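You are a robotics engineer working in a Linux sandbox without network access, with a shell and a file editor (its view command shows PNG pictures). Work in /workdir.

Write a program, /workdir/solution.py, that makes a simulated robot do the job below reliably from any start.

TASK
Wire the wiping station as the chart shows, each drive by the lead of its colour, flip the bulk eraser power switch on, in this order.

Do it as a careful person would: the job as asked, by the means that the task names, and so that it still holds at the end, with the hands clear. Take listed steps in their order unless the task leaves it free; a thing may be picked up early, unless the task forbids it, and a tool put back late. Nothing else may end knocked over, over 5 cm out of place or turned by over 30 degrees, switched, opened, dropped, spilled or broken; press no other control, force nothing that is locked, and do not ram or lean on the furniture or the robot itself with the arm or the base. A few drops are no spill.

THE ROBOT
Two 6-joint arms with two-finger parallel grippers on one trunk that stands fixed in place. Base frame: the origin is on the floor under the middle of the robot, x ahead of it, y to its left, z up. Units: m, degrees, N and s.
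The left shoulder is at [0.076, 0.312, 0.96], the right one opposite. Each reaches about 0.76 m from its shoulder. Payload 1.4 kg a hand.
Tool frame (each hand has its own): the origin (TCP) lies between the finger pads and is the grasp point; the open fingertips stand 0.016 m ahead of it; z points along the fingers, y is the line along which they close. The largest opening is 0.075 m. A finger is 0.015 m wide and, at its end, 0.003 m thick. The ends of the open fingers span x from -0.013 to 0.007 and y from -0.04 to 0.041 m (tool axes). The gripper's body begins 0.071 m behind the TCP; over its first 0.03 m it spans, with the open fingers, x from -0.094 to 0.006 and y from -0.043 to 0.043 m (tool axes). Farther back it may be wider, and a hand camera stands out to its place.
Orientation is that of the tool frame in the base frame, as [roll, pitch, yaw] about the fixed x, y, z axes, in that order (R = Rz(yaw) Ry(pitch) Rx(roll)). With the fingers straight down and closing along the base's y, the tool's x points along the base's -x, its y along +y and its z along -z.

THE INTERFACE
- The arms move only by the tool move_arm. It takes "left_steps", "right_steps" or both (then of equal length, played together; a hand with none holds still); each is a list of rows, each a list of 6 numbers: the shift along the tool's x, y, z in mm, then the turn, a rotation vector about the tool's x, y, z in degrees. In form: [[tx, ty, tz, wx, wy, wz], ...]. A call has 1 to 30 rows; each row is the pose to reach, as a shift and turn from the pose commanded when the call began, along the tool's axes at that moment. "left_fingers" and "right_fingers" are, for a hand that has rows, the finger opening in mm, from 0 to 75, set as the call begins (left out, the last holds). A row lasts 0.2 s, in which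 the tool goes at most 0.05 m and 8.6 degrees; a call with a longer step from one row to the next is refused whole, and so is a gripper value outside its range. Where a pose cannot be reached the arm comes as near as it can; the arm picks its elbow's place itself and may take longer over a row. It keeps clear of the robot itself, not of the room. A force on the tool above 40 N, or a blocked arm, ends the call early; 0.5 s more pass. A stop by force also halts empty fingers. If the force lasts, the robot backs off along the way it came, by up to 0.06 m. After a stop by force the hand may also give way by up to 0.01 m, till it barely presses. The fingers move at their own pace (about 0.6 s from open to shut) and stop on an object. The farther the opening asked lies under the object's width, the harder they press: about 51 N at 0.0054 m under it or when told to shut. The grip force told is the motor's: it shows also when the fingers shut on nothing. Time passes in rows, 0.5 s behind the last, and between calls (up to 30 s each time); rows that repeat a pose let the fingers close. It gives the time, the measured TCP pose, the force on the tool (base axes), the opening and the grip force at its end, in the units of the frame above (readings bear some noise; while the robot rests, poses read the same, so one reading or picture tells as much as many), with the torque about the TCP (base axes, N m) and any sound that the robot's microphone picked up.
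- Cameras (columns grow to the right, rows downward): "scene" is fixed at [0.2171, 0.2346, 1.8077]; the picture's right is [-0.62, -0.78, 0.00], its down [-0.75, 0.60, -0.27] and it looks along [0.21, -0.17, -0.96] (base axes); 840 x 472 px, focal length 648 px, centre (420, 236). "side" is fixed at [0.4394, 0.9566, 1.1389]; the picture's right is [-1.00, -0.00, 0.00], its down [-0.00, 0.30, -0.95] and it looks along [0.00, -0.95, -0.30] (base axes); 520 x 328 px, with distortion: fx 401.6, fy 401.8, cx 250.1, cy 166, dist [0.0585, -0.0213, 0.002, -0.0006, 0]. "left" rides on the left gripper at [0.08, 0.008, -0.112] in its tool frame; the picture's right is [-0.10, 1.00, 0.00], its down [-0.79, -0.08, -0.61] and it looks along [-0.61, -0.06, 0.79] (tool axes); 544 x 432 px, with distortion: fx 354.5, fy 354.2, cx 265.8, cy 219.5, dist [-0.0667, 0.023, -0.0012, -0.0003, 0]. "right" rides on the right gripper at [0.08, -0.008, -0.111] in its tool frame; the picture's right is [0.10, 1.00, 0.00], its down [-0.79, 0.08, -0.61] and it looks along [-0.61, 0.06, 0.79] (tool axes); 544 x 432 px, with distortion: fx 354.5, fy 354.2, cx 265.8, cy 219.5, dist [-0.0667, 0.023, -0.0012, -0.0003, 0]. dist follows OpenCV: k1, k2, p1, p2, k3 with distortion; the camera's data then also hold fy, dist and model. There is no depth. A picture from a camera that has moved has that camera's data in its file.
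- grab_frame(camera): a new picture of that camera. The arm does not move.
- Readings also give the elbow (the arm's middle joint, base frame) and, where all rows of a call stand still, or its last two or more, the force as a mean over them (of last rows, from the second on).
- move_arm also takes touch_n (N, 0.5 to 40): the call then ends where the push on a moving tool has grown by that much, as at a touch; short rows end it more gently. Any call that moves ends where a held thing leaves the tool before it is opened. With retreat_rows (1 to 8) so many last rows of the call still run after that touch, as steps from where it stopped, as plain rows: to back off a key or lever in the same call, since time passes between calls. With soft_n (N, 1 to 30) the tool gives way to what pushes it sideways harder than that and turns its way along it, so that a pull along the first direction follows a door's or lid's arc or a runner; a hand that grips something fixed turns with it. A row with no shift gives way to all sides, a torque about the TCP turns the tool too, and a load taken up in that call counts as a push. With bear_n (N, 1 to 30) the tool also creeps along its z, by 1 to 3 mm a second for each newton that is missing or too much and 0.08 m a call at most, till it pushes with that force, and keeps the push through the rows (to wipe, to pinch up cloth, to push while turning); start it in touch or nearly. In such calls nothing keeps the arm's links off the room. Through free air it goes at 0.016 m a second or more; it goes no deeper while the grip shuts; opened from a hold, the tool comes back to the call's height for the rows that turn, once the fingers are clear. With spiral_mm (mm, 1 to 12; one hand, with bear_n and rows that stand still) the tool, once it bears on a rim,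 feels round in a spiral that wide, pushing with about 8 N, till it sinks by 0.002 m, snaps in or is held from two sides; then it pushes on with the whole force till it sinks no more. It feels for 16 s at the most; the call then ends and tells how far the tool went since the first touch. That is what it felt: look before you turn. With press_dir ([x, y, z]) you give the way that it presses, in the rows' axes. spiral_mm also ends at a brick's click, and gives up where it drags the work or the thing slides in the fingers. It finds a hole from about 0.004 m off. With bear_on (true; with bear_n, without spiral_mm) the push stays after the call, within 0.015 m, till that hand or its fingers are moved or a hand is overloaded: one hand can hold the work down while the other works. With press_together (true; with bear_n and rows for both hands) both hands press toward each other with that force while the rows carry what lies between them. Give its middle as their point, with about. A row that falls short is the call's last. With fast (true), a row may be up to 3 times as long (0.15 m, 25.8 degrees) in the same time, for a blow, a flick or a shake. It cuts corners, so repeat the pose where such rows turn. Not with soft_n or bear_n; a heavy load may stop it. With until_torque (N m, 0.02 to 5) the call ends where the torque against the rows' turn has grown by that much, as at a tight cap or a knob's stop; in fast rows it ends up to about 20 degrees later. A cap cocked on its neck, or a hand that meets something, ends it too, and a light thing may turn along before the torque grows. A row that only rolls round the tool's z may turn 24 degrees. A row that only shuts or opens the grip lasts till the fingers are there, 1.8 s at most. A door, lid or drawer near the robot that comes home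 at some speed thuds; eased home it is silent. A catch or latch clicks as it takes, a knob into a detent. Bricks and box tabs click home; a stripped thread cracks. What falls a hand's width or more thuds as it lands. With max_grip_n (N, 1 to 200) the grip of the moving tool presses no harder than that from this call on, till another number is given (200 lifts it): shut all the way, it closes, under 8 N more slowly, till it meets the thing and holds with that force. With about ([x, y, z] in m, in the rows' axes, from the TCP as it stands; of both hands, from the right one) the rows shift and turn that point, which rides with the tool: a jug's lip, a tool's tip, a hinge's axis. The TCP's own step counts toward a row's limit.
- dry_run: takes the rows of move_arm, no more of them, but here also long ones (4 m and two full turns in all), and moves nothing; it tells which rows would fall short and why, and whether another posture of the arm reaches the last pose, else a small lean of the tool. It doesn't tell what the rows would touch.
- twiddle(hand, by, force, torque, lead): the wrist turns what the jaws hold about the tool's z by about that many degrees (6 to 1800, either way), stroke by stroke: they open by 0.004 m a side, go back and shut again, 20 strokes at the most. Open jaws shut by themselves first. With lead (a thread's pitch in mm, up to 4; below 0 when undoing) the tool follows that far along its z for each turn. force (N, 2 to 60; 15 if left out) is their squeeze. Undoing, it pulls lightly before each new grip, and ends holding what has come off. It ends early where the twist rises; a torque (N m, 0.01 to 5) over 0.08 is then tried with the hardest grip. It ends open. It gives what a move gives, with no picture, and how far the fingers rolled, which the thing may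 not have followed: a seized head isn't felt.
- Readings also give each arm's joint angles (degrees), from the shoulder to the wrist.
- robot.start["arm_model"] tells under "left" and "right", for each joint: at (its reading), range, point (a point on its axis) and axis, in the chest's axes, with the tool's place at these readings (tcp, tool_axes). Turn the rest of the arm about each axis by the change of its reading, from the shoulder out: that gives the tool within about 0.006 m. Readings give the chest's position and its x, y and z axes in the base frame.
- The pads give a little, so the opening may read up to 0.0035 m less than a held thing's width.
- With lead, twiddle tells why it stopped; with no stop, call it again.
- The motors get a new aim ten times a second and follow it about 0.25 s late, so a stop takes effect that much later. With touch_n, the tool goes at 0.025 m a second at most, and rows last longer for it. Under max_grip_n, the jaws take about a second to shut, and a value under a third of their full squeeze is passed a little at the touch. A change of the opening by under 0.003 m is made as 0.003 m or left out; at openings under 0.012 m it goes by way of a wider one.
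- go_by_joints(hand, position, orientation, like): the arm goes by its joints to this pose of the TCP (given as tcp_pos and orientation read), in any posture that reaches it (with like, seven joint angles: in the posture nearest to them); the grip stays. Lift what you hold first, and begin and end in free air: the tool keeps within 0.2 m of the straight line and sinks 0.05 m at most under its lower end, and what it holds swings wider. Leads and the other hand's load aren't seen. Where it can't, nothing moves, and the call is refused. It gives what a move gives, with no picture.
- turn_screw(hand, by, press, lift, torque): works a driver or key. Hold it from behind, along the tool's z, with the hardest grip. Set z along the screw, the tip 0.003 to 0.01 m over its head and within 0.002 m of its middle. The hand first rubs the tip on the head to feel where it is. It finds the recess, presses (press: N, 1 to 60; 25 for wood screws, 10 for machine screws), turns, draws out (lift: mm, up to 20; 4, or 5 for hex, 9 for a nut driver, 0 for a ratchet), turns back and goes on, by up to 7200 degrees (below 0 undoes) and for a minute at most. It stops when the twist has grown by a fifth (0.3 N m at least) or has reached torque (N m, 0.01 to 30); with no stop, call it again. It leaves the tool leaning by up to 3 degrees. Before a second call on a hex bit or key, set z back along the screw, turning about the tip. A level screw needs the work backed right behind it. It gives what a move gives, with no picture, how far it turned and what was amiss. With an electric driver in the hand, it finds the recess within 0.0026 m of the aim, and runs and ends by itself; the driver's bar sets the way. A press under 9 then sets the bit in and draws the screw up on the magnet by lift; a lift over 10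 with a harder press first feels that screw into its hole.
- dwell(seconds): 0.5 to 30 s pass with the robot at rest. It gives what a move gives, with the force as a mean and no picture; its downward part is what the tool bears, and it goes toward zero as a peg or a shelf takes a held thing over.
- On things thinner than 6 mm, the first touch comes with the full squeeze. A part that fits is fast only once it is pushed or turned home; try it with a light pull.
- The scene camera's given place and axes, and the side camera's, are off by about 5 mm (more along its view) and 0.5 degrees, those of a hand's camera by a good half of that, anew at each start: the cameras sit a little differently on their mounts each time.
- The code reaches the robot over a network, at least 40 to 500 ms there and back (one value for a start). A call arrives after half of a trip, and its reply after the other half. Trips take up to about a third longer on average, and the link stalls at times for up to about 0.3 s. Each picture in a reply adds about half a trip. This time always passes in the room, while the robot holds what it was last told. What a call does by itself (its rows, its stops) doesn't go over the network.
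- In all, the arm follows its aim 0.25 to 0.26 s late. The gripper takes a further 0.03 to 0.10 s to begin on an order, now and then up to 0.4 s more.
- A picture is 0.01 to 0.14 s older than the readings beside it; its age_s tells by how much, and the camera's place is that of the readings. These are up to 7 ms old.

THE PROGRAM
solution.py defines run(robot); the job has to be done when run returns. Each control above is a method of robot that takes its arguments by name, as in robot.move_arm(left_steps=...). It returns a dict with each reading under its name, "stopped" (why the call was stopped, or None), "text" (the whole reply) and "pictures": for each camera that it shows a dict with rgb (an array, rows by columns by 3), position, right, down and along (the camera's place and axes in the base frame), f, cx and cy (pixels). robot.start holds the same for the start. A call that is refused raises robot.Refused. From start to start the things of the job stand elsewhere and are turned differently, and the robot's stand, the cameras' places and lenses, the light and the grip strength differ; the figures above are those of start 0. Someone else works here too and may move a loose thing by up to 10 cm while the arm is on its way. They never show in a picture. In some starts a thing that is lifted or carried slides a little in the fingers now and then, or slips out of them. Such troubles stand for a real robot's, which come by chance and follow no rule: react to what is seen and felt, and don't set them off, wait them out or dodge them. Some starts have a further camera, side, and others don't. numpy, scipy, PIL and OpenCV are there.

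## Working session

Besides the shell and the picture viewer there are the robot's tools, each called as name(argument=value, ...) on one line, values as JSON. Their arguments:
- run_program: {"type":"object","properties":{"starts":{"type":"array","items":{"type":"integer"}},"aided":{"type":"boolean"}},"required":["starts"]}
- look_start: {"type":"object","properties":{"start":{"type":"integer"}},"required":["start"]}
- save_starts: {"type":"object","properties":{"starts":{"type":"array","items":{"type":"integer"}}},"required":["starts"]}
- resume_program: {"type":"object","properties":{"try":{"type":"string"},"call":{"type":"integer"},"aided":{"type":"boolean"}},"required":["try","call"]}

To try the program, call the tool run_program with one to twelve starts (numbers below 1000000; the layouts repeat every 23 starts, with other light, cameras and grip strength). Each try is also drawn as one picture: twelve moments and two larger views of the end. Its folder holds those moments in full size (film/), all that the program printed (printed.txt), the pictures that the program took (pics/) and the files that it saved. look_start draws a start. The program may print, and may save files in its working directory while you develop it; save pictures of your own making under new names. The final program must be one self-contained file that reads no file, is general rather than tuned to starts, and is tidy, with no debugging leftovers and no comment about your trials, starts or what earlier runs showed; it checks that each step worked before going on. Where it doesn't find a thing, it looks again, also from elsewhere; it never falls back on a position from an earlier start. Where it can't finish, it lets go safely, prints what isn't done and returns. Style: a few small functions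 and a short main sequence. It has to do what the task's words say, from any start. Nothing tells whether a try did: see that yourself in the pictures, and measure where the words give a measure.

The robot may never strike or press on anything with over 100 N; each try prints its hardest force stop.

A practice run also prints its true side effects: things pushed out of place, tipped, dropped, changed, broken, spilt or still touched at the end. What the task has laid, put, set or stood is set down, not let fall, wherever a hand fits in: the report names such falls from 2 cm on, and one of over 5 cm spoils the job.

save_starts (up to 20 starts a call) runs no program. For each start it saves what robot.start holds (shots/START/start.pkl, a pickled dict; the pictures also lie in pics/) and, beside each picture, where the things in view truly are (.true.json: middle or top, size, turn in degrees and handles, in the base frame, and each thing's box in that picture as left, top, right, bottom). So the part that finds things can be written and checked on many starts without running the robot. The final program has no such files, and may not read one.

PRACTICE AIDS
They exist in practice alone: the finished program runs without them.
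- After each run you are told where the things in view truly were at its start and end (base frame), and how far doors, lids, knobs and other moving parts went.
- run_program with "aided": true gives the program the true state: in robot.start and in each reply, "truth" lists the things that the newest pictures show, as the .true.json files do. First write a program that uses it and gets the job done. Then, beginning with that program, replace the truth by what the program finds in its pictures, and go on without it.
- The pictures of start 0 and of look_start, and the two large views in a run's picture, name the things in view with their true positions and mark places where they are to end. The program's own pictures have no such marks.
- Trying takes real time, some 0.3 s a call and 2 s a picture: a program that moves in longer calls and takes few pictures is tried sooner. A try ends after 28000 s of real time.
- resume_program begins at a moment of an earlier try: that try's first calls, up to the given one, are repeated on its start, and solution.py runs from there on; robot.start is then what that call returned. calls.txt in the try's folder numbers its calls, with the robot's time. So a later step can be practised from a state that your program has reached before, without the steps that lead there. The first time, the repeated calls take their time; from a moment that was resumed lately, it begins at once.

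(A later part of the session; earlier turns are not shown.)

```bash
cd /workdir && wc -l *.py && ls runs | tail -30
```

```text
   32 chart.py
  157 core.py
   40 dev.py
   65 dev2.py
    9 dev3.py
   33 devx.py
   85 dv.py
  389 job.py
   45 kin.py
  108 leads.py
   57 plug.py
   18 solution.py
  100 station.py
  139 vis.py
 1277 total
017_start0
017_start1
017_start10
017_start11
017_start2
017_start3
017_start4
017_start5
017_start6
017_start7
017_start8
017_start9
018_start2
018_start3
019_start0
019_start1
019_start2
019_start3
019_start4
019_start5
019_start6
019_start7
020_start0
020_start1
020_start2
020_start3
020_start4
020_start5
020_start6
020_start7
```

```bash
cd /workdir && cat core.py vis.py
```

```text
import numpy as np
import cv2
from scipy.spatial.transform import Rotation

SIDES = ("left", "right")
SIGN = {"left": 1, "right": -1}
OTHER = {"left": "right", "right": "left"}
TABLE = 0.74


def rot(*degrees):
    return Rotation.from_rotvec(np.ravel(degrees), degrees=True).as_matrix()


def turn_of(R):
    return Rotation.from_matrix(R[:3, :3]).as_rotvec(degrees=True)


def frame(p=(0, 0, 0), R=np.eye(3)):
    T = np.eye(4)
    T[:3, :3], T[:3, 3] = R, p
    return T


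def at(T, points):
    return np.asarray(points) @ T[:3, :3].T + T[:3, 3]


def up(T, dz):
    return frame([0, 0, dz]) @ T


inv = np.linalg.inv
norm = np.linalg.norm
DOWN = np.diag([-1.0, 1, -1])


def tool(p, yaw, lean):
    """Tool pose with the fingers leaning from straight down toward the heading yaw."""
    return frame(p, rot(0, 0, yaw) @ rot(0, -lean, 0) @ DOWN)


WRIST = np.array([-0.044, 0, -0.1663])
UPPER, FORE, NECK = 0.264, np.array([0.245, 0, 0.06]), 0.074
BEND = np.degrees(np.arctan2(FORE[2], FORE[0]))
LOW = np.array([-140, -88, BEND, -88, -88, -118])
HIGH = np.array([140, 118, 175, 88, 88, 118])
STIFFNESS = np.array([80, 80, 80, 10, 10, 10])
STICTION = np.array([0.45, 1.1, -1.0, 1.1, 0.9, 1.2])


def base(side):
    return np.array([0.06, 0.3 * SIGN[side], 0.96])


def forward(side, q):
    fore, neck = q[1] + q[2] - 90, q[1] + q[2] + q[3] - 180
    wrist = [0.02, 0, 0] + rot(0, q[1], 0)[:, 2] * UPPER + rot(0, fore, 0) @ FORE - rot(0, neck, 0)[:, 2] * NECK
    R = Rotation.from_euler("ZYX", [q[0], neck, q[4]], degrees=True).as_matrix() @ rot(0, 0, q[5]) @ DOWN
    return frame(base(side) + rot(0, 0, q[0]) @ wrist - R @ WRIST, R)


def joints(side, T):
    """Joint angles for a tool pose; where it is too far away, those of the stretched arm."""
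    wrist = at(T, WRIST) - base(side)
    pan = np.degrees(np.arctan2(wrist[1], wrist[0]))
    neck, roll, spin = Rotation.from_matrix(rot(0, 0, -pan) @ T[:3, :3] @ DOWN).as_euler("YXZ")
    out, high = np.hypot(*wrist[:2]) - 0.02 + NECK * np.sin(neck), wrist[2] + NECK * np.cos(neck)
    fore = norm(FORE)
    cos = np.clip((out ** 2 + high ** 2 - UPPER ** 2 - fore ** 2) / (2 * UPPER * fore), -1, 0.997)
    elbow = np.arccos(cos)
    lift = np.arctan2(out, high) - np.arctan2(fore * np.sin(elbow), UPPER + fore * cos)
    return np.r_[pan, np.degrees([lift, elbow, neck - lift - elbow, roll, spin]) + [0, BEND, 180 - BEND, 0, 0]]


def slack(side, T):
    """Degrees left to the nearest joint limit."""
    q = joints(side, T)
    return np.minimum(q - LOW, HIGH - q).min()


def pushing(side, T, point, force):
    """Joint aims with which the soft arm stays at T and exerts force at a point of the tool."""
    q = joints(side, T)
    lever = [(at(forward(side, q + 0.01 * e), point) - at(T, point)) / np.radians(0.01) for e in np.eye(6)]
    return q + np.degrees(np.array(lever) @ force / STIFFNESS)


class Rig:
    """The robot, with the joint angles that each arm was last told."""

    def __init__(self, robot):
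        self.robot, self.state, self.aim, self.heard = robot, robot.start, {}, ""
        for side in SIDES:
            self.anchor(side)

    def pose(self, side):
        R = Rotation.from_euler("xyz", self.state[side + "_orientation"], degrees=True).as_matrix()
        return frame(self.state[side + "_tcp_pos"], R)

    def aimed(self, side):
        return forward(side, self.aim[side])

    def width(self, side):
        return self.state[side + "_grip_width"]

    def anchor(self, side):
        self.aim[side] = joints(side, self.pose(side))
        self.state = self.robot.go_by_joints(hand=side, position=self.state[side + "_tcp_pos"],
                                             orientation=self.state[side + "_orientation"])

    def play(self, paths, fingers=None):
        """Runs rows of joint angles for one or both arms; False if the robot stopped early."""
        count = max(map(len, paths.values()))
        self.heard = ""
        for first in range(0, count, 30):
            call = {side + "_fingers": mm for side, mm in (fingers or {}).items() if first == 0}
            for side, path in paths.items():
                part = np.clip(list(path) + [path[-1]] * count, LOW + [1, 1, 3, 1, 1, 1], HIGH - 1)[first:min(first + 30, count)]
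                steps = [inv(self.aimed(side)) @ forward(side, q) for q in part]
                call[side + "_steps"] = [np.r_[S[:3, 3] * 1000, turn_of(S)].tolist() for S in steps]
                self.aim[side] = part[-1]
            self.state = self.robot.move_arm(fast=True, **call)
            self.heard += str(self.state.get("heard") or "")
            if self.state["stopped"] or "out of reach" in self.state["text"]:
                for side in paths:
                    self.anchor(side)
                return False
        return True

    def path(self, side, poses, speed=0.4, start=None):
        """Rows that ease through the poses at about this top speed."""
        knots = np.array([self.aim[side] if start is None else start] + [joints(side, T) for T in poses])
        fine = np.concatenate([np.linspace(a, b, 12, endpoint=False) for a, b in zip(knots, knots[1:])] + [knots[-1:]])
        places = [forward(side, q) for q in fine]
        steps = [max(norm(a[:3, 3] - b[:3, 3]), norm(turn_of(inv(a) @ b)) * 0.0055, 1e-6)
                 for a, b in zip(places, places[1:])]
        way = np.r_[0, np.cumsum(steps)]
        count = int(np.ceil(way[-1] / (0.2 * speed) * 1.3))
        t = np.arange(1, count + 1) / count
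        done = (t - 0.3 * np.sin(2 * np.pi * t) / (2 * np.pi)) * way[-1]
        return list(np.array([np.interp(done, way, q) for q in fine.T]).T)

    def move(self, side, *poses, speed=0.4, fingers=None, settle=False):
        rows = self.path(side, poses, speed)
        if settle:
            rows += shake(rows[-1])
        return self.play({side: rows}, None if fingers is None else {side: fingers})

    def grip(self, side, mm):
        self.play({side: [self.aim[side]]}, {side: mm})
        return self.width(side)


def shake(q):
    """A dying shake about q, which frees the joints from their stiction."""
    return [q + a * STICTION for a in (1.4, 1.4, -1.2, -1.2, 1.0, 1.0, -0.8, -0.8, 0.6, 0.6, 0)]
from core import *
from itertools import product
from scipy.optimize import linear_sum_assignment
from scipy.ndimage import gaussian_filter1d


def block(low, high, bevel=0):
    """Corners of a bevelled box, from sizes in mm."""
    middle, half = np.add(low, high) / 2, np.subtract(high, low) / 2
    return np.array([middle + signs * (half - bevel * (1 - axis))
                     for signs in product((-1, 1), repeat=3) for axis in np.eye(3)]) / 1000


FINGER = np.array([[[6, 0, 15.5], [6, 2.8, 15.5], [-7, 0, 15.5]], [[6, 0, -10.5], [6, 7.2, -10.5], [-25, 0, -10.5]],
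                   [[6, 0, -60.5], [6, 27.8, -60.5], [-60, 0, -60.5]]]) / 1000


def fingers(width):
    return [((FINGER[k:k + 2].reshape(-1, 3) + [0, width / 2, 0]) * [1, s, 1], "black") for s in (1, -1) for k in (0, 1)]


def placed(picture):
    axes = Rotation.from_matrix(np.transpose([picture[k] for k in ("right", "down", "along")]))
    return frame(picture["position"], axes.as_matrix())


class View:
    """A picture of a hand camera, with the hand's pose as it was read."""

    def __init__(self, picture, mount, error=np.eye(4), width=None):
        self.hand = placed(picture) @ inv(mount)
        self.eye = self.hand @ inv(error) @ mount
        self.rgb = np.float32(picture["rgb"])
        self.lens = picture
        self.free = np.ones(self.rgb.shape[:2], np.float32)
        half = max(43, 28 + 500 * (width or 0))
        palm = block([-94, -half, -80], [6, half, -66])
        for corners in [palm] + ([] if width is None else [part for part, _ in fingers(width)]):
            cv2.fillConvexPoly(self.free, cv2.convexHull(np.int32(self.pixels(at(self.hand, corners)))), 0)
        self.free = cv2.erode(self.free, np.ones((5, 5)))

    def pixels(self, points):
        p = at(inv(self.eye), points)
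        x, y = (p[..., k] / np.maximum(p[..., 2], 0.005) for k in (0, 1))
        k1, k2, p1, p2, k3 = self.lens["dist"]
        r = np.minimum(x * x + y * y, 2)
        bulge = 1 + r * (k1 + r * (k2 + r * k3)) + 2 * (p1 * y + p2 * x)
        return np.stack([self.lens["f"] * (x * bulge + p2 * r) + self.lens["cx"],
                         self.lens["fy"] * (y * bulge + p1 * r) + self.lens["cy"]], -1)


def sample(image, pixels):
    flat = np.float32(pixels).reshape(len(pixels), -1, 2)
    return cv2.remap(image, flat, None, cv2.INTER_LINEAR).reshape(pixels.shape[:-1] + image.shape[2:])


HUES = {"red": (357, 11), "orange": (24, 11), "yellow": (50, 12), "green": (130, 35), "blue": (223, 12)}


def ramp(x, low, high):
    return np.clip((x - low) / (high - low), 0, 1)


def likeness(rgb, colour):
    """How much each pixel looks like paint of this colour, from 0 to 1."""
    hue, saturation, value = cv2.split(cv2.cvtColor(rgb, cv2.COLOR_RGB2HSV))
    if colour in HUES:
        middle, width = HUES[colour]
        return ramp(abs((hue - middle + 180) % 360 - 180), 1.3 * width, 0.7 * width) * ramp(saturation * value / (value + 20), 0.2, 0.35)
    plain = ramp(saturation * value / (value + 20), 0.3, 0.15)
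    return plain * {"white": ramp(value, 60, 130), "black": ramp(value, 150, 90), "metal": 1}[colour]


def outline(view, parts, pose):
    """Short visible pieces of the outline of convex parts: their ends, outward normals, lengths and colours."""
    colours = sorted({colour for _, colour in parts})
    paint, pieces = np.zeros_like(view.free), []
    for corners, colour in sorted(parts, key=lambda part: -norm(at(pose, part[0].mean(0)) - view.eye[:3, 3])):
        uv = view.pixels(at(pose, corners))
        ring = cv2.convexHull(np.float32(uv), returnPoints=False).ravel()
        cv2.fillConvexPoly(paint, np.int32(uv[ring] * 8), colours.index(colour) + 1, shift=3)
        for a, b in zip(ring, np.roll(ring, -1)):
            length = norm(uv[b] - uv[a])
            count = int(min(np.ceil(length / 14), 20) * (length > 3))
            stops = np.linspace(corners[a], corners[b], count + 1)
            normal = (uv[b] - uv[a])[::-1] * [1, -1] / max(length, 1)
            pieces += [(stops[i:i + 2], normal, length / count, colours.index(colour) + 1) for i in range(count)]
    ends, normals, lengths, labels = map(np.array, zip(*pieces))
    middles = view.pixels(at(pose, ends.mean(1)))
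    inner, outer = (sample(paint, np.round(middles + px * normals)) for px in (-2, 2))
    seen = (inner == labels) & (outer != labels) & (sample(view.free, middles) > 0.9)
    return ends[seen], normals[seen], np.minimum(lengths[seen] / 14, 1), np.array(colours)[labels[seen] - 1]


def evidence(view, pose, ends, normals, colours, step):
    """For each piece, how much the picture looks like its edge at 81 shifts along the normal."""
    along = view.pixels(at(pose, ends[:, :1] + np.linspace(0.1, 0.9, 5)[:, None] * (ends[:, 1:] - ends[:, :1])))
    pad = max(int(4 / step), 20)
    across = np.arange(-40 - pad, 41 + pad)[:, None] * step * normals[:, None]
    rgb = sample(view.rgb, along[:, :, None] + across[:, None]).mean(1)
    blur = lambda a, px: gaussian_filter1d(a, max(px / step, 0.5), axis=1)
    edge = norm(np.gradient(blur(rgb, 0.6), axis=1), axis=2) / step
    edge = edge / (np.sqrt(blur(edge ** 2, 3)) + 3)
    inside = np.zeros_like(edge)
    for colour in set(colours):
        inside[colours == colour] = likeness(rgb[colours == colour], colour)
    inside = blur(inside, 1)
    before, after = (np.roll(inside, k * int(2.5 / step + 0.5), 1) for k in (1, -1))
    region = -gaussian_filter1d(inside, 8, axis=1, order=1) * 20
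    table = edge * (0.25 + 0.25 * before + 0.25 * np.maximum(before - after, 0)) + region * min(2 * step, 1)
    return (table * sample(view.free, along[:, 2, None] + across))[:, pad:-pad]


def moved(pose, change):
    return pose @ frame(change[:3], rot(change[3:]))


def fit(view, parts, pose, spread, reaches=(12, 5, 3)):
    """The pose near the given one at which the parts' outline fits the picture best, and how well it does."""
    dice, change, spread = np.random.default_rng(0), np.zeros(6), np.array(spread, float)
    for reach in reaches:
        now = moved(pose, change * spread)
        ends, normals, weights, colours = outline(view, parts, now)
        if len(ends) < 6:
            return pose, 0
        step = reach / 40
        table = evidence(view, now, ends, normals, colours, step) * weights[:, None]
        place = lambda T: (view.pixels(at(T, ends.mean(1))) * normals).sum(1)
        slopes = np.array([place(moved(pose, (change + 0.01 * e) * spread)) - place(now) for e in np.eye(6)]) / 0.01
        mean, cov = np.zeros(6), inv(np.eye(6) + slopes @ slopes.T / len(ends) / (reach / 3) ** 2)
        for soften in np.r_[np.linspace(4, 0.5, 8), [0.5] * 6]:
            soft = np.pad(gaussian_filter1d(table, soften, axis=1), ((0, 0), (1, 1)))
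            tries = dice.multivariate_normal(mean, cov, 500)
            shifts = np.clip(tries @ slopes / step + 41.5, 0, 82).astype(int)
            scores = soft[np.arange(len(ends)), shifts].sum(1)
            best = tries[np.argsort(((change + tries) ** 2).sum(1) / 4 - scores)[:40]]
            mean, cov = best.mean(0), 0.25 * cov + np.cov(best.T)
        change += mean
    return moved(pose, change * spread), scores.max() / weights.sum()
```

```bash
cd /workdir && cat job.py
```

```text
from plug import *
from leads import *
from chart import *

GRIP = np.array([-0.0065, 0, 0.011])
LEAN = 54
HANG = np.array([0.395, 0.03, 0.875])
SEARCH = np.array([[0, 0, 0], [0, 0.04, 0], [0, -0.04, 0], [0, 0, 0.05], [0, 0, -0.04]])


def heading_of(T):
    return np.degrees(np.arctan2(-T[0, 1], T[1, 1]))


def lean_of(T):
    return np.degrees(np.arccos(-T[2, 2]))


def grasp(point, heading, back=0.0, rise=0.0, lean=LEAN):
    """The tool's pose for holding an upright plug at this point, or back from there and above."""
    return tool(point + rot(0, 0, heading) @ [-back, 0, rise], heading, lean) @ frame(-GRIP)


HELD = inv(grasp(np.zeros(3), 0))


class Slipped(Exception):
    pass


class Arms(Rig):
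    """The rig with its hand cameras, calibrated on the fingers."""

    def __init__(self, robot):
        self.state, self.mount, self.error, self.holds = robot.start, {}, {}, {}
        for side in SIDES:
            picture = robot.start["pictures"][side]
            self.mount[side] = inv(self.pose(side)) @ placed(picture)
            view = View(picture, self.mount[side])
            view.free[330:] = 0
            seen, _ = fit(view, fingers(self.width(side)), view.hand, [0.003, 0.003, 0.004, 0.3, 0.3, 0.3], (25, 8, 3))
            self.error[side] = inv(view.hand) @ seen
        super().__init__(robot)

    def play(self, paths, fingers=None):
        for side in fingers or {}:
            self.holds.pop(side, None)
        done = super().play(paths, fingers)
        for side, thing in list(self.holds.items()):
            if self.width(side) < {"cable": 0.0003, "plug": 0.013}[thing]:
                del self.holds[side]
                raise Slipped
        return done

    def wait(self, seconds):
        self.state = self.robot.dwell(seconds=seconds)

    def look(self, side, tag=""):
        picture = self.robot.snap(side, tag)["pictures"][side]
        return View(picture, self.mount[side], self.error[side], self.width(side))

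    def look_past_fingers(self, side, T, tag=""):
        """One view from T, put together from a picture with shut and one with open fingers."""
        self.play({side: self.path(side, [T]) + [joints(side, T)] * 2}, {side: 0})
        shut = self.look(side, tag + "A")
        self.grip(side, 75)
        view = self.look(side, tag + "B")
        both, fill = shut.free * view.free > 0, shut.free > view.free
        view.rgb[fill], view.free[fill] = shut.rgb[fill] * view.rgb[both].mean(0) / shut.rgb[both].mean(0), 1
        return view

    def together(self, poses, speed=0.3, fingers=None):
        """Moves both arms through their poses in the same time."""
        paths = {side: np.array(self.path(side, poses[side], speed)) for side in poses}
        count = max(map(len, paths.values()))
        for side, path in paths.items():
            rows = np.r_[[self.aim[side]], path]
            paths[side] = list(np.array([np.interp(np.linspace(0, len(path), count + 1)[1:], range(len(rows)), q) for q in rows.T]).T)
        return self.play(paths, fingers)


def home(side):
    return tool([0.3, 0.28 * SIGN[side], 1.04], 0, 30)


def leave_start(arms):
    rise = {side: tool([0.25, arms.pose(side)[1, 3], 1.13], 15 * SIGN[side], 55) for side in SIDES}
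    arms.together({side: [rise[side], up(home(side), 0.06)] * int(abs(rise[side][1, 3]) > 0.5) + [home(side)] for side in SIDES}, 0.4)


class Station:
    """The rack and the hub as each arm reads them, and what goes where."""

    def __init__(self):
        self.rack, self.hub, self.face, self.drives, self.ports = {}, {}, {}, None, None

    def survey(self, arms, side):
        for point in ((0.37, 0.04, 0.96), (0.35, 0.08, 0.97), (0.38, 0, 0.95)):
            view = arms.look_past_fingers(side, tool(point, 0, 22), "survey")
            rack, order, quality = find_rack(view)
            hub, digits, face = find_hub(view, rack)
            print("survey", side, rack[:3, 3], turn_of(rack), order, quality, hub[:3, 3], turn_of(hub), digits)
            if quality > 0.7 and digits >= 5:
                self.rack[side], self.hub[side], self.face[side], self.drives = rack, hub, face, order
                break
        for y, yaw in np.array([(0.05, 0), (0.15, -10)]) * SIGN[side]:
            if not self.ports:
                self.ports = read_chart(arms.look_past_fingers(side, tool([0.43, y, 1.07], yaw, 40), "chart"))
                print("chart", self.ports)
        arms.move(side, home(side))

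    def table(self, side):
        return self.hub[side][2, 3] - 0.029

    def socket(self, side, colour, end):
        if end == "drive":
            return self.rack[side] @ frame(DRIVES[self.drives.index(colour)])
        return self.hub[side] @ frame(PORTS[self.ports.index(colour)])

    def refit(self, side, view, colour, end):
        """Corrects the rack's or the hub's pose from a close view; False if it does not show."""
        if end == "drive":
            poses, seen = self.rack, refit_rack(view, self.rack[side], self.drives)
        else:
            poses, seen = self.hub, refit_hub(view, self.hub[side], self.face[side], PORTS[self.ports.index(colour)])
        if seen is not None:
            poses[side] = seen
        print("   refit", end, refit_rack.dbg if end == "drive" else refit_hub.dbg)
        return seen is not None


def touch_table(arms, side, T):
    """Lowers the fingertips to T and on until the table holds them back, and gives its height."""
    for depth in (0.028, 0.04, 0.052):
        arms.move(side, up(T, -depth), speed=0.1)
        if arms.pose(side)[2, 3] - arms.aimed(side)[2, 3] > 0.021:
            break
    return min(at(arms.pose(side), [[0.006, 0, 0.016], [-0.007, 0, 0.016]])[:, 2])


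def pinch(arms, side, plan):
    """Takes a lead by its cable and lifts it a little."""
    opening, trim = float(np.clip(2000 * plan.room - 18, 14, 36)), np.zeros(3)
    arms.move(side, up(plan.pose, 0.07), fingers=75)
    view = arms.look(side, "hover")
    T = aim_pinch(view, plan)
    for attempt in range(3):
        if T is None:
            break
        arms.move(side, frame(trim) @ up(T, 0.03), fingers=opening, settle=plan.room < 0.02)
        height, now = touch_table(arms, side, frame(trim) @ T), arms.pose(side)
        T = aim_pinch(view, plan._replace(pose=up(T, height - at(T, FINGERTIP)[2])))
        if T is None:
            break
        off = at(inv(now), T[:3, 3])
        print("  touch", round(height, 4), "off", off, opening)
        if abs(off[1]) * 1000 > max(opening / 2 - 7, 3) and attempt < 2:
            trim += now[:3, 1] * off[1] * [0.8, 0.8, 0]
            arms.move(side, up(now, 0.02))
            continue
        arms.play({side: [joints(side, up(arms.aimed(side), -0.008))] * 3}, {side: 0})
        arms.move(side, up(now, 0.06), speed=0.15)
        print("  pinched", arms.width(side))
        arms.look(side, "up")
        if 0.0003 < arms.width(side) < 0.0045:
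            arms.holds[side] = "cable"
            return True
        arms.move(side, up(now, 0.01))
        arms.grip(side, opening)
        break
    arms.move(side, up(plan.pose, 0.07))
    return False


def lay_down(arms, side, station):
    """Lays what a hand holds on the table at its side."""
    s, height = SIGN[side], station.table(side)
    high = tool([0.43, 0.04 + 0.33 * s, min(arms.aimed(side)[2, 3], 1.1)], 0, max(lean_of(arms.aimed(side)), 10))
    arms.move(side, high, tool([0.44, 0.04 + 0.26 * s, height + 0.024], 0, 20), speed=0.2)
    arms.grip(side, 40)
    arms.move(side, up(arms.aimed(side), 0.1))


def pick_lead(arms, station, colours, sides):
    """Looks over the table until a hand has pinched one of these leads behind a plug; gives the hand and the pinch."""
    for x, y in ((0.49, 0.35), (0.42, 0.2), (0.55, 0.33)):
        for side in list(sides):
            s = SIGN[side]
            for attempt in range(4):
                view = arms.look_past_fingers(side, tool([x, 0.04 + y * s, 0.93], -90 * s, -8), "over")
                middle = [x + 0.03, 0.04 + (y - 0.12) * s, station.table(side) + 0.003]
                plan = plan_pinch(side, view, middle, colours, (station.rack[side], station.hub[side]))
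                if not plan:
                    sides.reverse()
                    break
                print("plan", side, plan.colour, plan.pose[:3, 3], plan.way, plan.room, plan_pinch.dbg[:3])
                if pinch(arms, side, plan):
                    if plan.way:
                        return side, plan
                    lay_down(arms, side, station)
                arms.move(side, tool([0.45, 0.04 + y * s, 0.93], 0, 0))
            arms.move(side, home(side))
    return None, None


def find_hanging(view, colour, guess, far):
    """A hanging plug within far of the guess; the surer the guess, the less its tilt is doubted."""
    ray = (guess[:3, 3] - view.eye[:3, 3]) * [1, 1, 0]
    ray /= norm(ray)
    rolls = np.degrees(np.cross([0, 0, 1], guess[:3, 2]) @ ray) + np.array([-6, 0, 6] if far < 0.03 else [-14, -7, 0, 7, 14])
    turns = [rot(ray * roll) @ rot(0, 0, yaw) for roll in rolls for yaw in range(0, 180, 30)]
    return find_plug(view, colour, frame(guess[:3, 3]), far, turns, [0.008] * 3 + [5, 5, 15])


def find_held(view, colour, held):
    turns = [rot(0, pitch, 0) for pitch in (-14, -7, 0, 7, 14)]
    pose, quality = find_plug(view, colour, view.hand @ held, 0.012, turns, [0.005, 0.001, 0.004, 0.5, 4, 0.5])
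    return inv(view.hand) @ pose, quality


def watching(point, heading, near=False):
    return grasp(point, heading, *((0.04, 0.06) if near else (0.09, 0.09)), 45)


def facing(side, plug):
    """The heading, of the two, at which this hand takes the plug by its narrow sides."""
    return (heading_of(plug) + 55 * SIGN[side] + 90) % 180 - 90 - 55 * SIGN[side]


def present(arms, side, plug):
    """Turns and shifts the other hand if this one cannot take the plug that hangs from it; gives the plug's new pose."""
    other, s = OTHER[side], SIGN[side]
    moves = [frame(HANG, rot(0, 0, turn)) @ frame(-plug[:3, 3]) for turn in range(-90, 91, 5)]
    strain = lambda M: abs(facing(side, M @ plug) + 50 * s)
    move = min(moves, key=lambda M: max(strain(M), abs(heading_of(M @ arms.aimed(other)) - 45 * s)) + 0.3 * strain(M))
    if strain(np.eye(4)) < max(50, strain(move) + 12) and norm(plug[:3, 3] - HANG) < 0.055:
        return plug
    print("  present", turn_of(move), HANG - plug[:3, 3])
    arms.together({other: [move @ arms.aimed(other)], side: [watching(HANG, facing(side, move @ plug))]}, 0.15)
    arms.wait(1.5)
    return move @ plug


def catch(arms, side, colour, lean):
    """Takes the plug that hangs from the other hand."""
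    plug, near, heading = frame(HANG), False, -60 * SIGN[side]
    arms.move(side, watching(HANG, heading), fingers=75)
    arms.wait(1.5)
    for step in range(12):
        seen, quality = find_hanging(arms.look(side, "hang"), colour, plug, 0.02 if near else 0.07)
        print("  hang", seen[:3, 3], round(facing(side, seen)), np.round(find_plug.dbg, 2), arms.robot.near(colour, seen))
        if quality < 1.4:
            near, plug = False, frame(plug[:3, 3] if near else HANG + rot(0, 0, heading) @ SEARCH[step % len(SEARCH)])
            arms.move(side, watching(plug[:3, 3], heading))
            continue
        steady = near and norm(seen[:3, 3] - plug[:3, 3]) < 0.005 and abs(facing(side, seen) - heading) < 10
        plug = present(arms, side, seen)
        point, near, heading = plug[:3, 3], plug is seen, facing(side, plug)
        if not (steady and near):
            turn = np.linspace(heading_of(arms.aimed(side)), heading, 5)[1:]
            arms.move(side, *[watching(point, h, near) for h in turn])
            continue
        arms.move(side, grasp(point, heading, 0, 0.002, lean), fingers=50, speed=0.2, settle=True)
        width = arms.grip(side, 0)
        view = arms.look(side, "held")
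        held, quality = find_held(view, colour, HELD)
        change = inv(HELD) @ held
        print("CAUGHT", width, change[:3, 3] * 1000, turn_of(change), np.round(find_plug.dbg, 2), arms.robot.near(colour, view.hand @ held))
        if 0.015 < width < 0.0165:
            arms.holds[side] = "plug"
            return True
        arms.grip(side, 60)
        arms.move(side, watching(point, heading, True), fingers=75)
    return False


def raised(side):
    """The pose in which the other end of a lead, held by a plug, hangs ready."""
    return grasp(HANG + [-0.012, 0.035 * SIGN[side], 0.27], -70 * SIGN[side], lean=52)


def take_first(arms, side, plan):
    """From a pinched cable to the far plug in the other hand, with the near plug hanging from it."""
    other, s = OTHER[side], SIGN[side]
    place = lambda x, y, z, yaw, lean: tool(HANG + [x, y * s, z], yaw * s, lean)
    arms.move(side, tool([0.45, arms.aimed(side)[1, 3], 0.95], 0.6 * heading_of(plan.pose), 15), speed=0.3)
    top = 0.3 - plan.way
    arms.together({side: [place(0.01, 0.24, top, -10, 50), place(-0.035, 0.045, top, -50, 60)], other: [watching(HANG, 60 * s)]}, 0.25)
    if not catch(arms, other, plan.colour, LEAN):
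        return False
    arms.together({side: [place(0, 0.11, 0.15, -60, 60), place(-0.008, 0.012, plan.way - 0.005, -60, 78)],
                   other: [place(0, -0.08, 0.13, 70, 54), raised(other)]}, 0.2)
    arms.look(side, "swapped")
    arms.grip(side, 75)
    return True


def plug_in(arms, side, station, colour, end):
    """Sets the held plug on its socket, draws it back into the mouth and pushes it home."""
    held, trim, want, force = HELD, np.array([0.003, 0, 0]), np.array([0.002, 0, 0]), 18

    def aim(offset, push=None):
        socket = station.socket(side, colour, end)
        T = socket @ frame(offset - TIP) @ inv(held)
        return T if push is None else pushing(side, T, at(held, TIP), socket[:3, :3] @ push)

    def measure(tag):
        nonlocal held
        view = arms.look(side, end + tag)
        found, (seen, quality) = station.refit(side, view, colour, end), find_held(view, colour, HELD)
        held = seen
        miss = at(inv(station.socket(side, colour, end)) @ view.hand @ held, TIP)
        change = inv(HELD) @ held
        print("  ", end, tag, "miss", (miss * 1000).round(1), "tip in hand", ((at(change, TIP) - TIP) * 1000).round(1), turn_of(change).round(1), np.round(find_plug.dbg, 2), arms.robot.near(colour, view.hand @ held))
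        return miss

    arms.move(side, aim([-0.04, 0, 0.08]), aim([-0.035, 0, 0.03]))
    measure("far")
    arms.move(side, aim([0.003, 0, 0.012]))
    measure("near")
    for attempt in range(8):
        hover = arms.path(side, [aim(want + trim + [0, 0, 0.006])], 0.15)
        arms.play({side: hover + shake(hover[-1]) + [aim(want + trim, [0, 0, -f]) for f in (0, 2, 4, 4)]})
        place = want + trim
        miss = measure("land")
        trim = trim - (miss - want) * [0.7, 0.8, 0]
        if miss[2] > -0.002 and (abs(miss[1]) > 0.0012 or abs(miss[0] - want[0]) > 0.0025):
            continue
        drag = [aim(place, [-f, 0, -4]) for f in (3, 5, 7, 9, 11, 13, 13)]
        place = place - [0.004, 0, 0]
        arms.play({side: drag + [aim(place, [0, 0, -f]) for f in (4, 6, 8, 9, 9, force, force, force, force, force / 2, 0)]})
        snapped = "snap" in arms.heard
        miss = measure("push")
        print("PUSH", end, attempt, arms.heard)
        while not snapped and miss[2] < -0.003 and force < 35:
            force += 6
            arms.play({side: [aim(miss * [1, 1, 0], [0, 0, -f]) for f in (force / 2, force, force, force, force / 2, 0)]})
            snapped = "snap" in arms.heard
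            miss = measure("more")
            print("MORE", force, arms.heard)
        if snapped:
            arms.play({side: [joints(side, arms.pose(side))]}, {side: 32})
            arms.move(side, aim([-0.035, 0, 0.002]), aim([-0.05, 0, 0.07]), speed=0.25)
            return True
        want = np.array([(0.002, 0.005, 0, 0.007)[(attempt + 1) % 4], 0, 0])
    return False


def drive_hand(station, colour):
    """The hand that takes a lead's end to its drive, so that both ends are in easy reach."""
    reach = lambda side, end: slack(side, station.socket(side, colour, end) @ frame([0, 0, 0.03]) @ inv(HELD))
    return max(SIDES, key=lambda side: min(reach(side, "drive"), reach(OTHER[side], "hub")))


def connect(arms, station, colour):
    """With one plug in each hand: the drive's end first, then the hub's."""
    side = drive_hand(station, colour)
    other, s = OTHER[side], SIGN[side]
    drive = station.socket(side, colour, "drive")[:3, 3]
    ready = {k: grasp(HANG + [0.02, 0.09 * SIGN[k], 0.14], -30 * SIGN[k]) for k in SIDES}
    arms.together({side: [ready[side], grasp(drive + [-0.05, 0, 0.13], 0)],
                   other: [ready[other], grasp(drive + [-0.08, -0.17 * s, 0.14], 30 * s, lean=40)]}, 0.25)
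    if not plug_in(arms, side, station, colour, "drive"):
        return False
    arms.move(side, home(side))
    if not plug_in(arms, other, station, colour, "hub"):
        return False
    arms.move(other, home(other))
    return True


def switch_on(arms, station):
    side = "right"
    aim = lambda x, z=0.006: station.hub[side] @ tool(SWITCH + [x, 0, z], 0, 50) @ frame(-FINGERTIP)
    arms.move(side, aim(-0.05, 0.08), aim(-0.04, 0.02), fingers=0)
    view = arms.look(side, "switch")
    seen = refit_hub(view, station.hub[side], station.face[side], SWITCH + [0, 0.04, 0])
    print("switch", refit_hub.dbg)
    if seen is not None:
        station.hub[side] = seen
    arms.move(side, aim(-0.02), settle=True)
    arms.look(side, "switch")
    for x in (-0.01, 0, 0.008, 0.016, 0.024):
        arms.move(side, aim(x), speed=0.1)
        print("switch", x, at(inv(station.hub[side]) @ arms.pose(side), FINGERTIP) - SWITCH, arms.heard)
        arms.look(side, "switch")
    arms.move(side, aim(-0.04, 0.02))
    arms.look(side, "switch")
    arms.move(side, aim(-0.05, 0.08), home(side))
```

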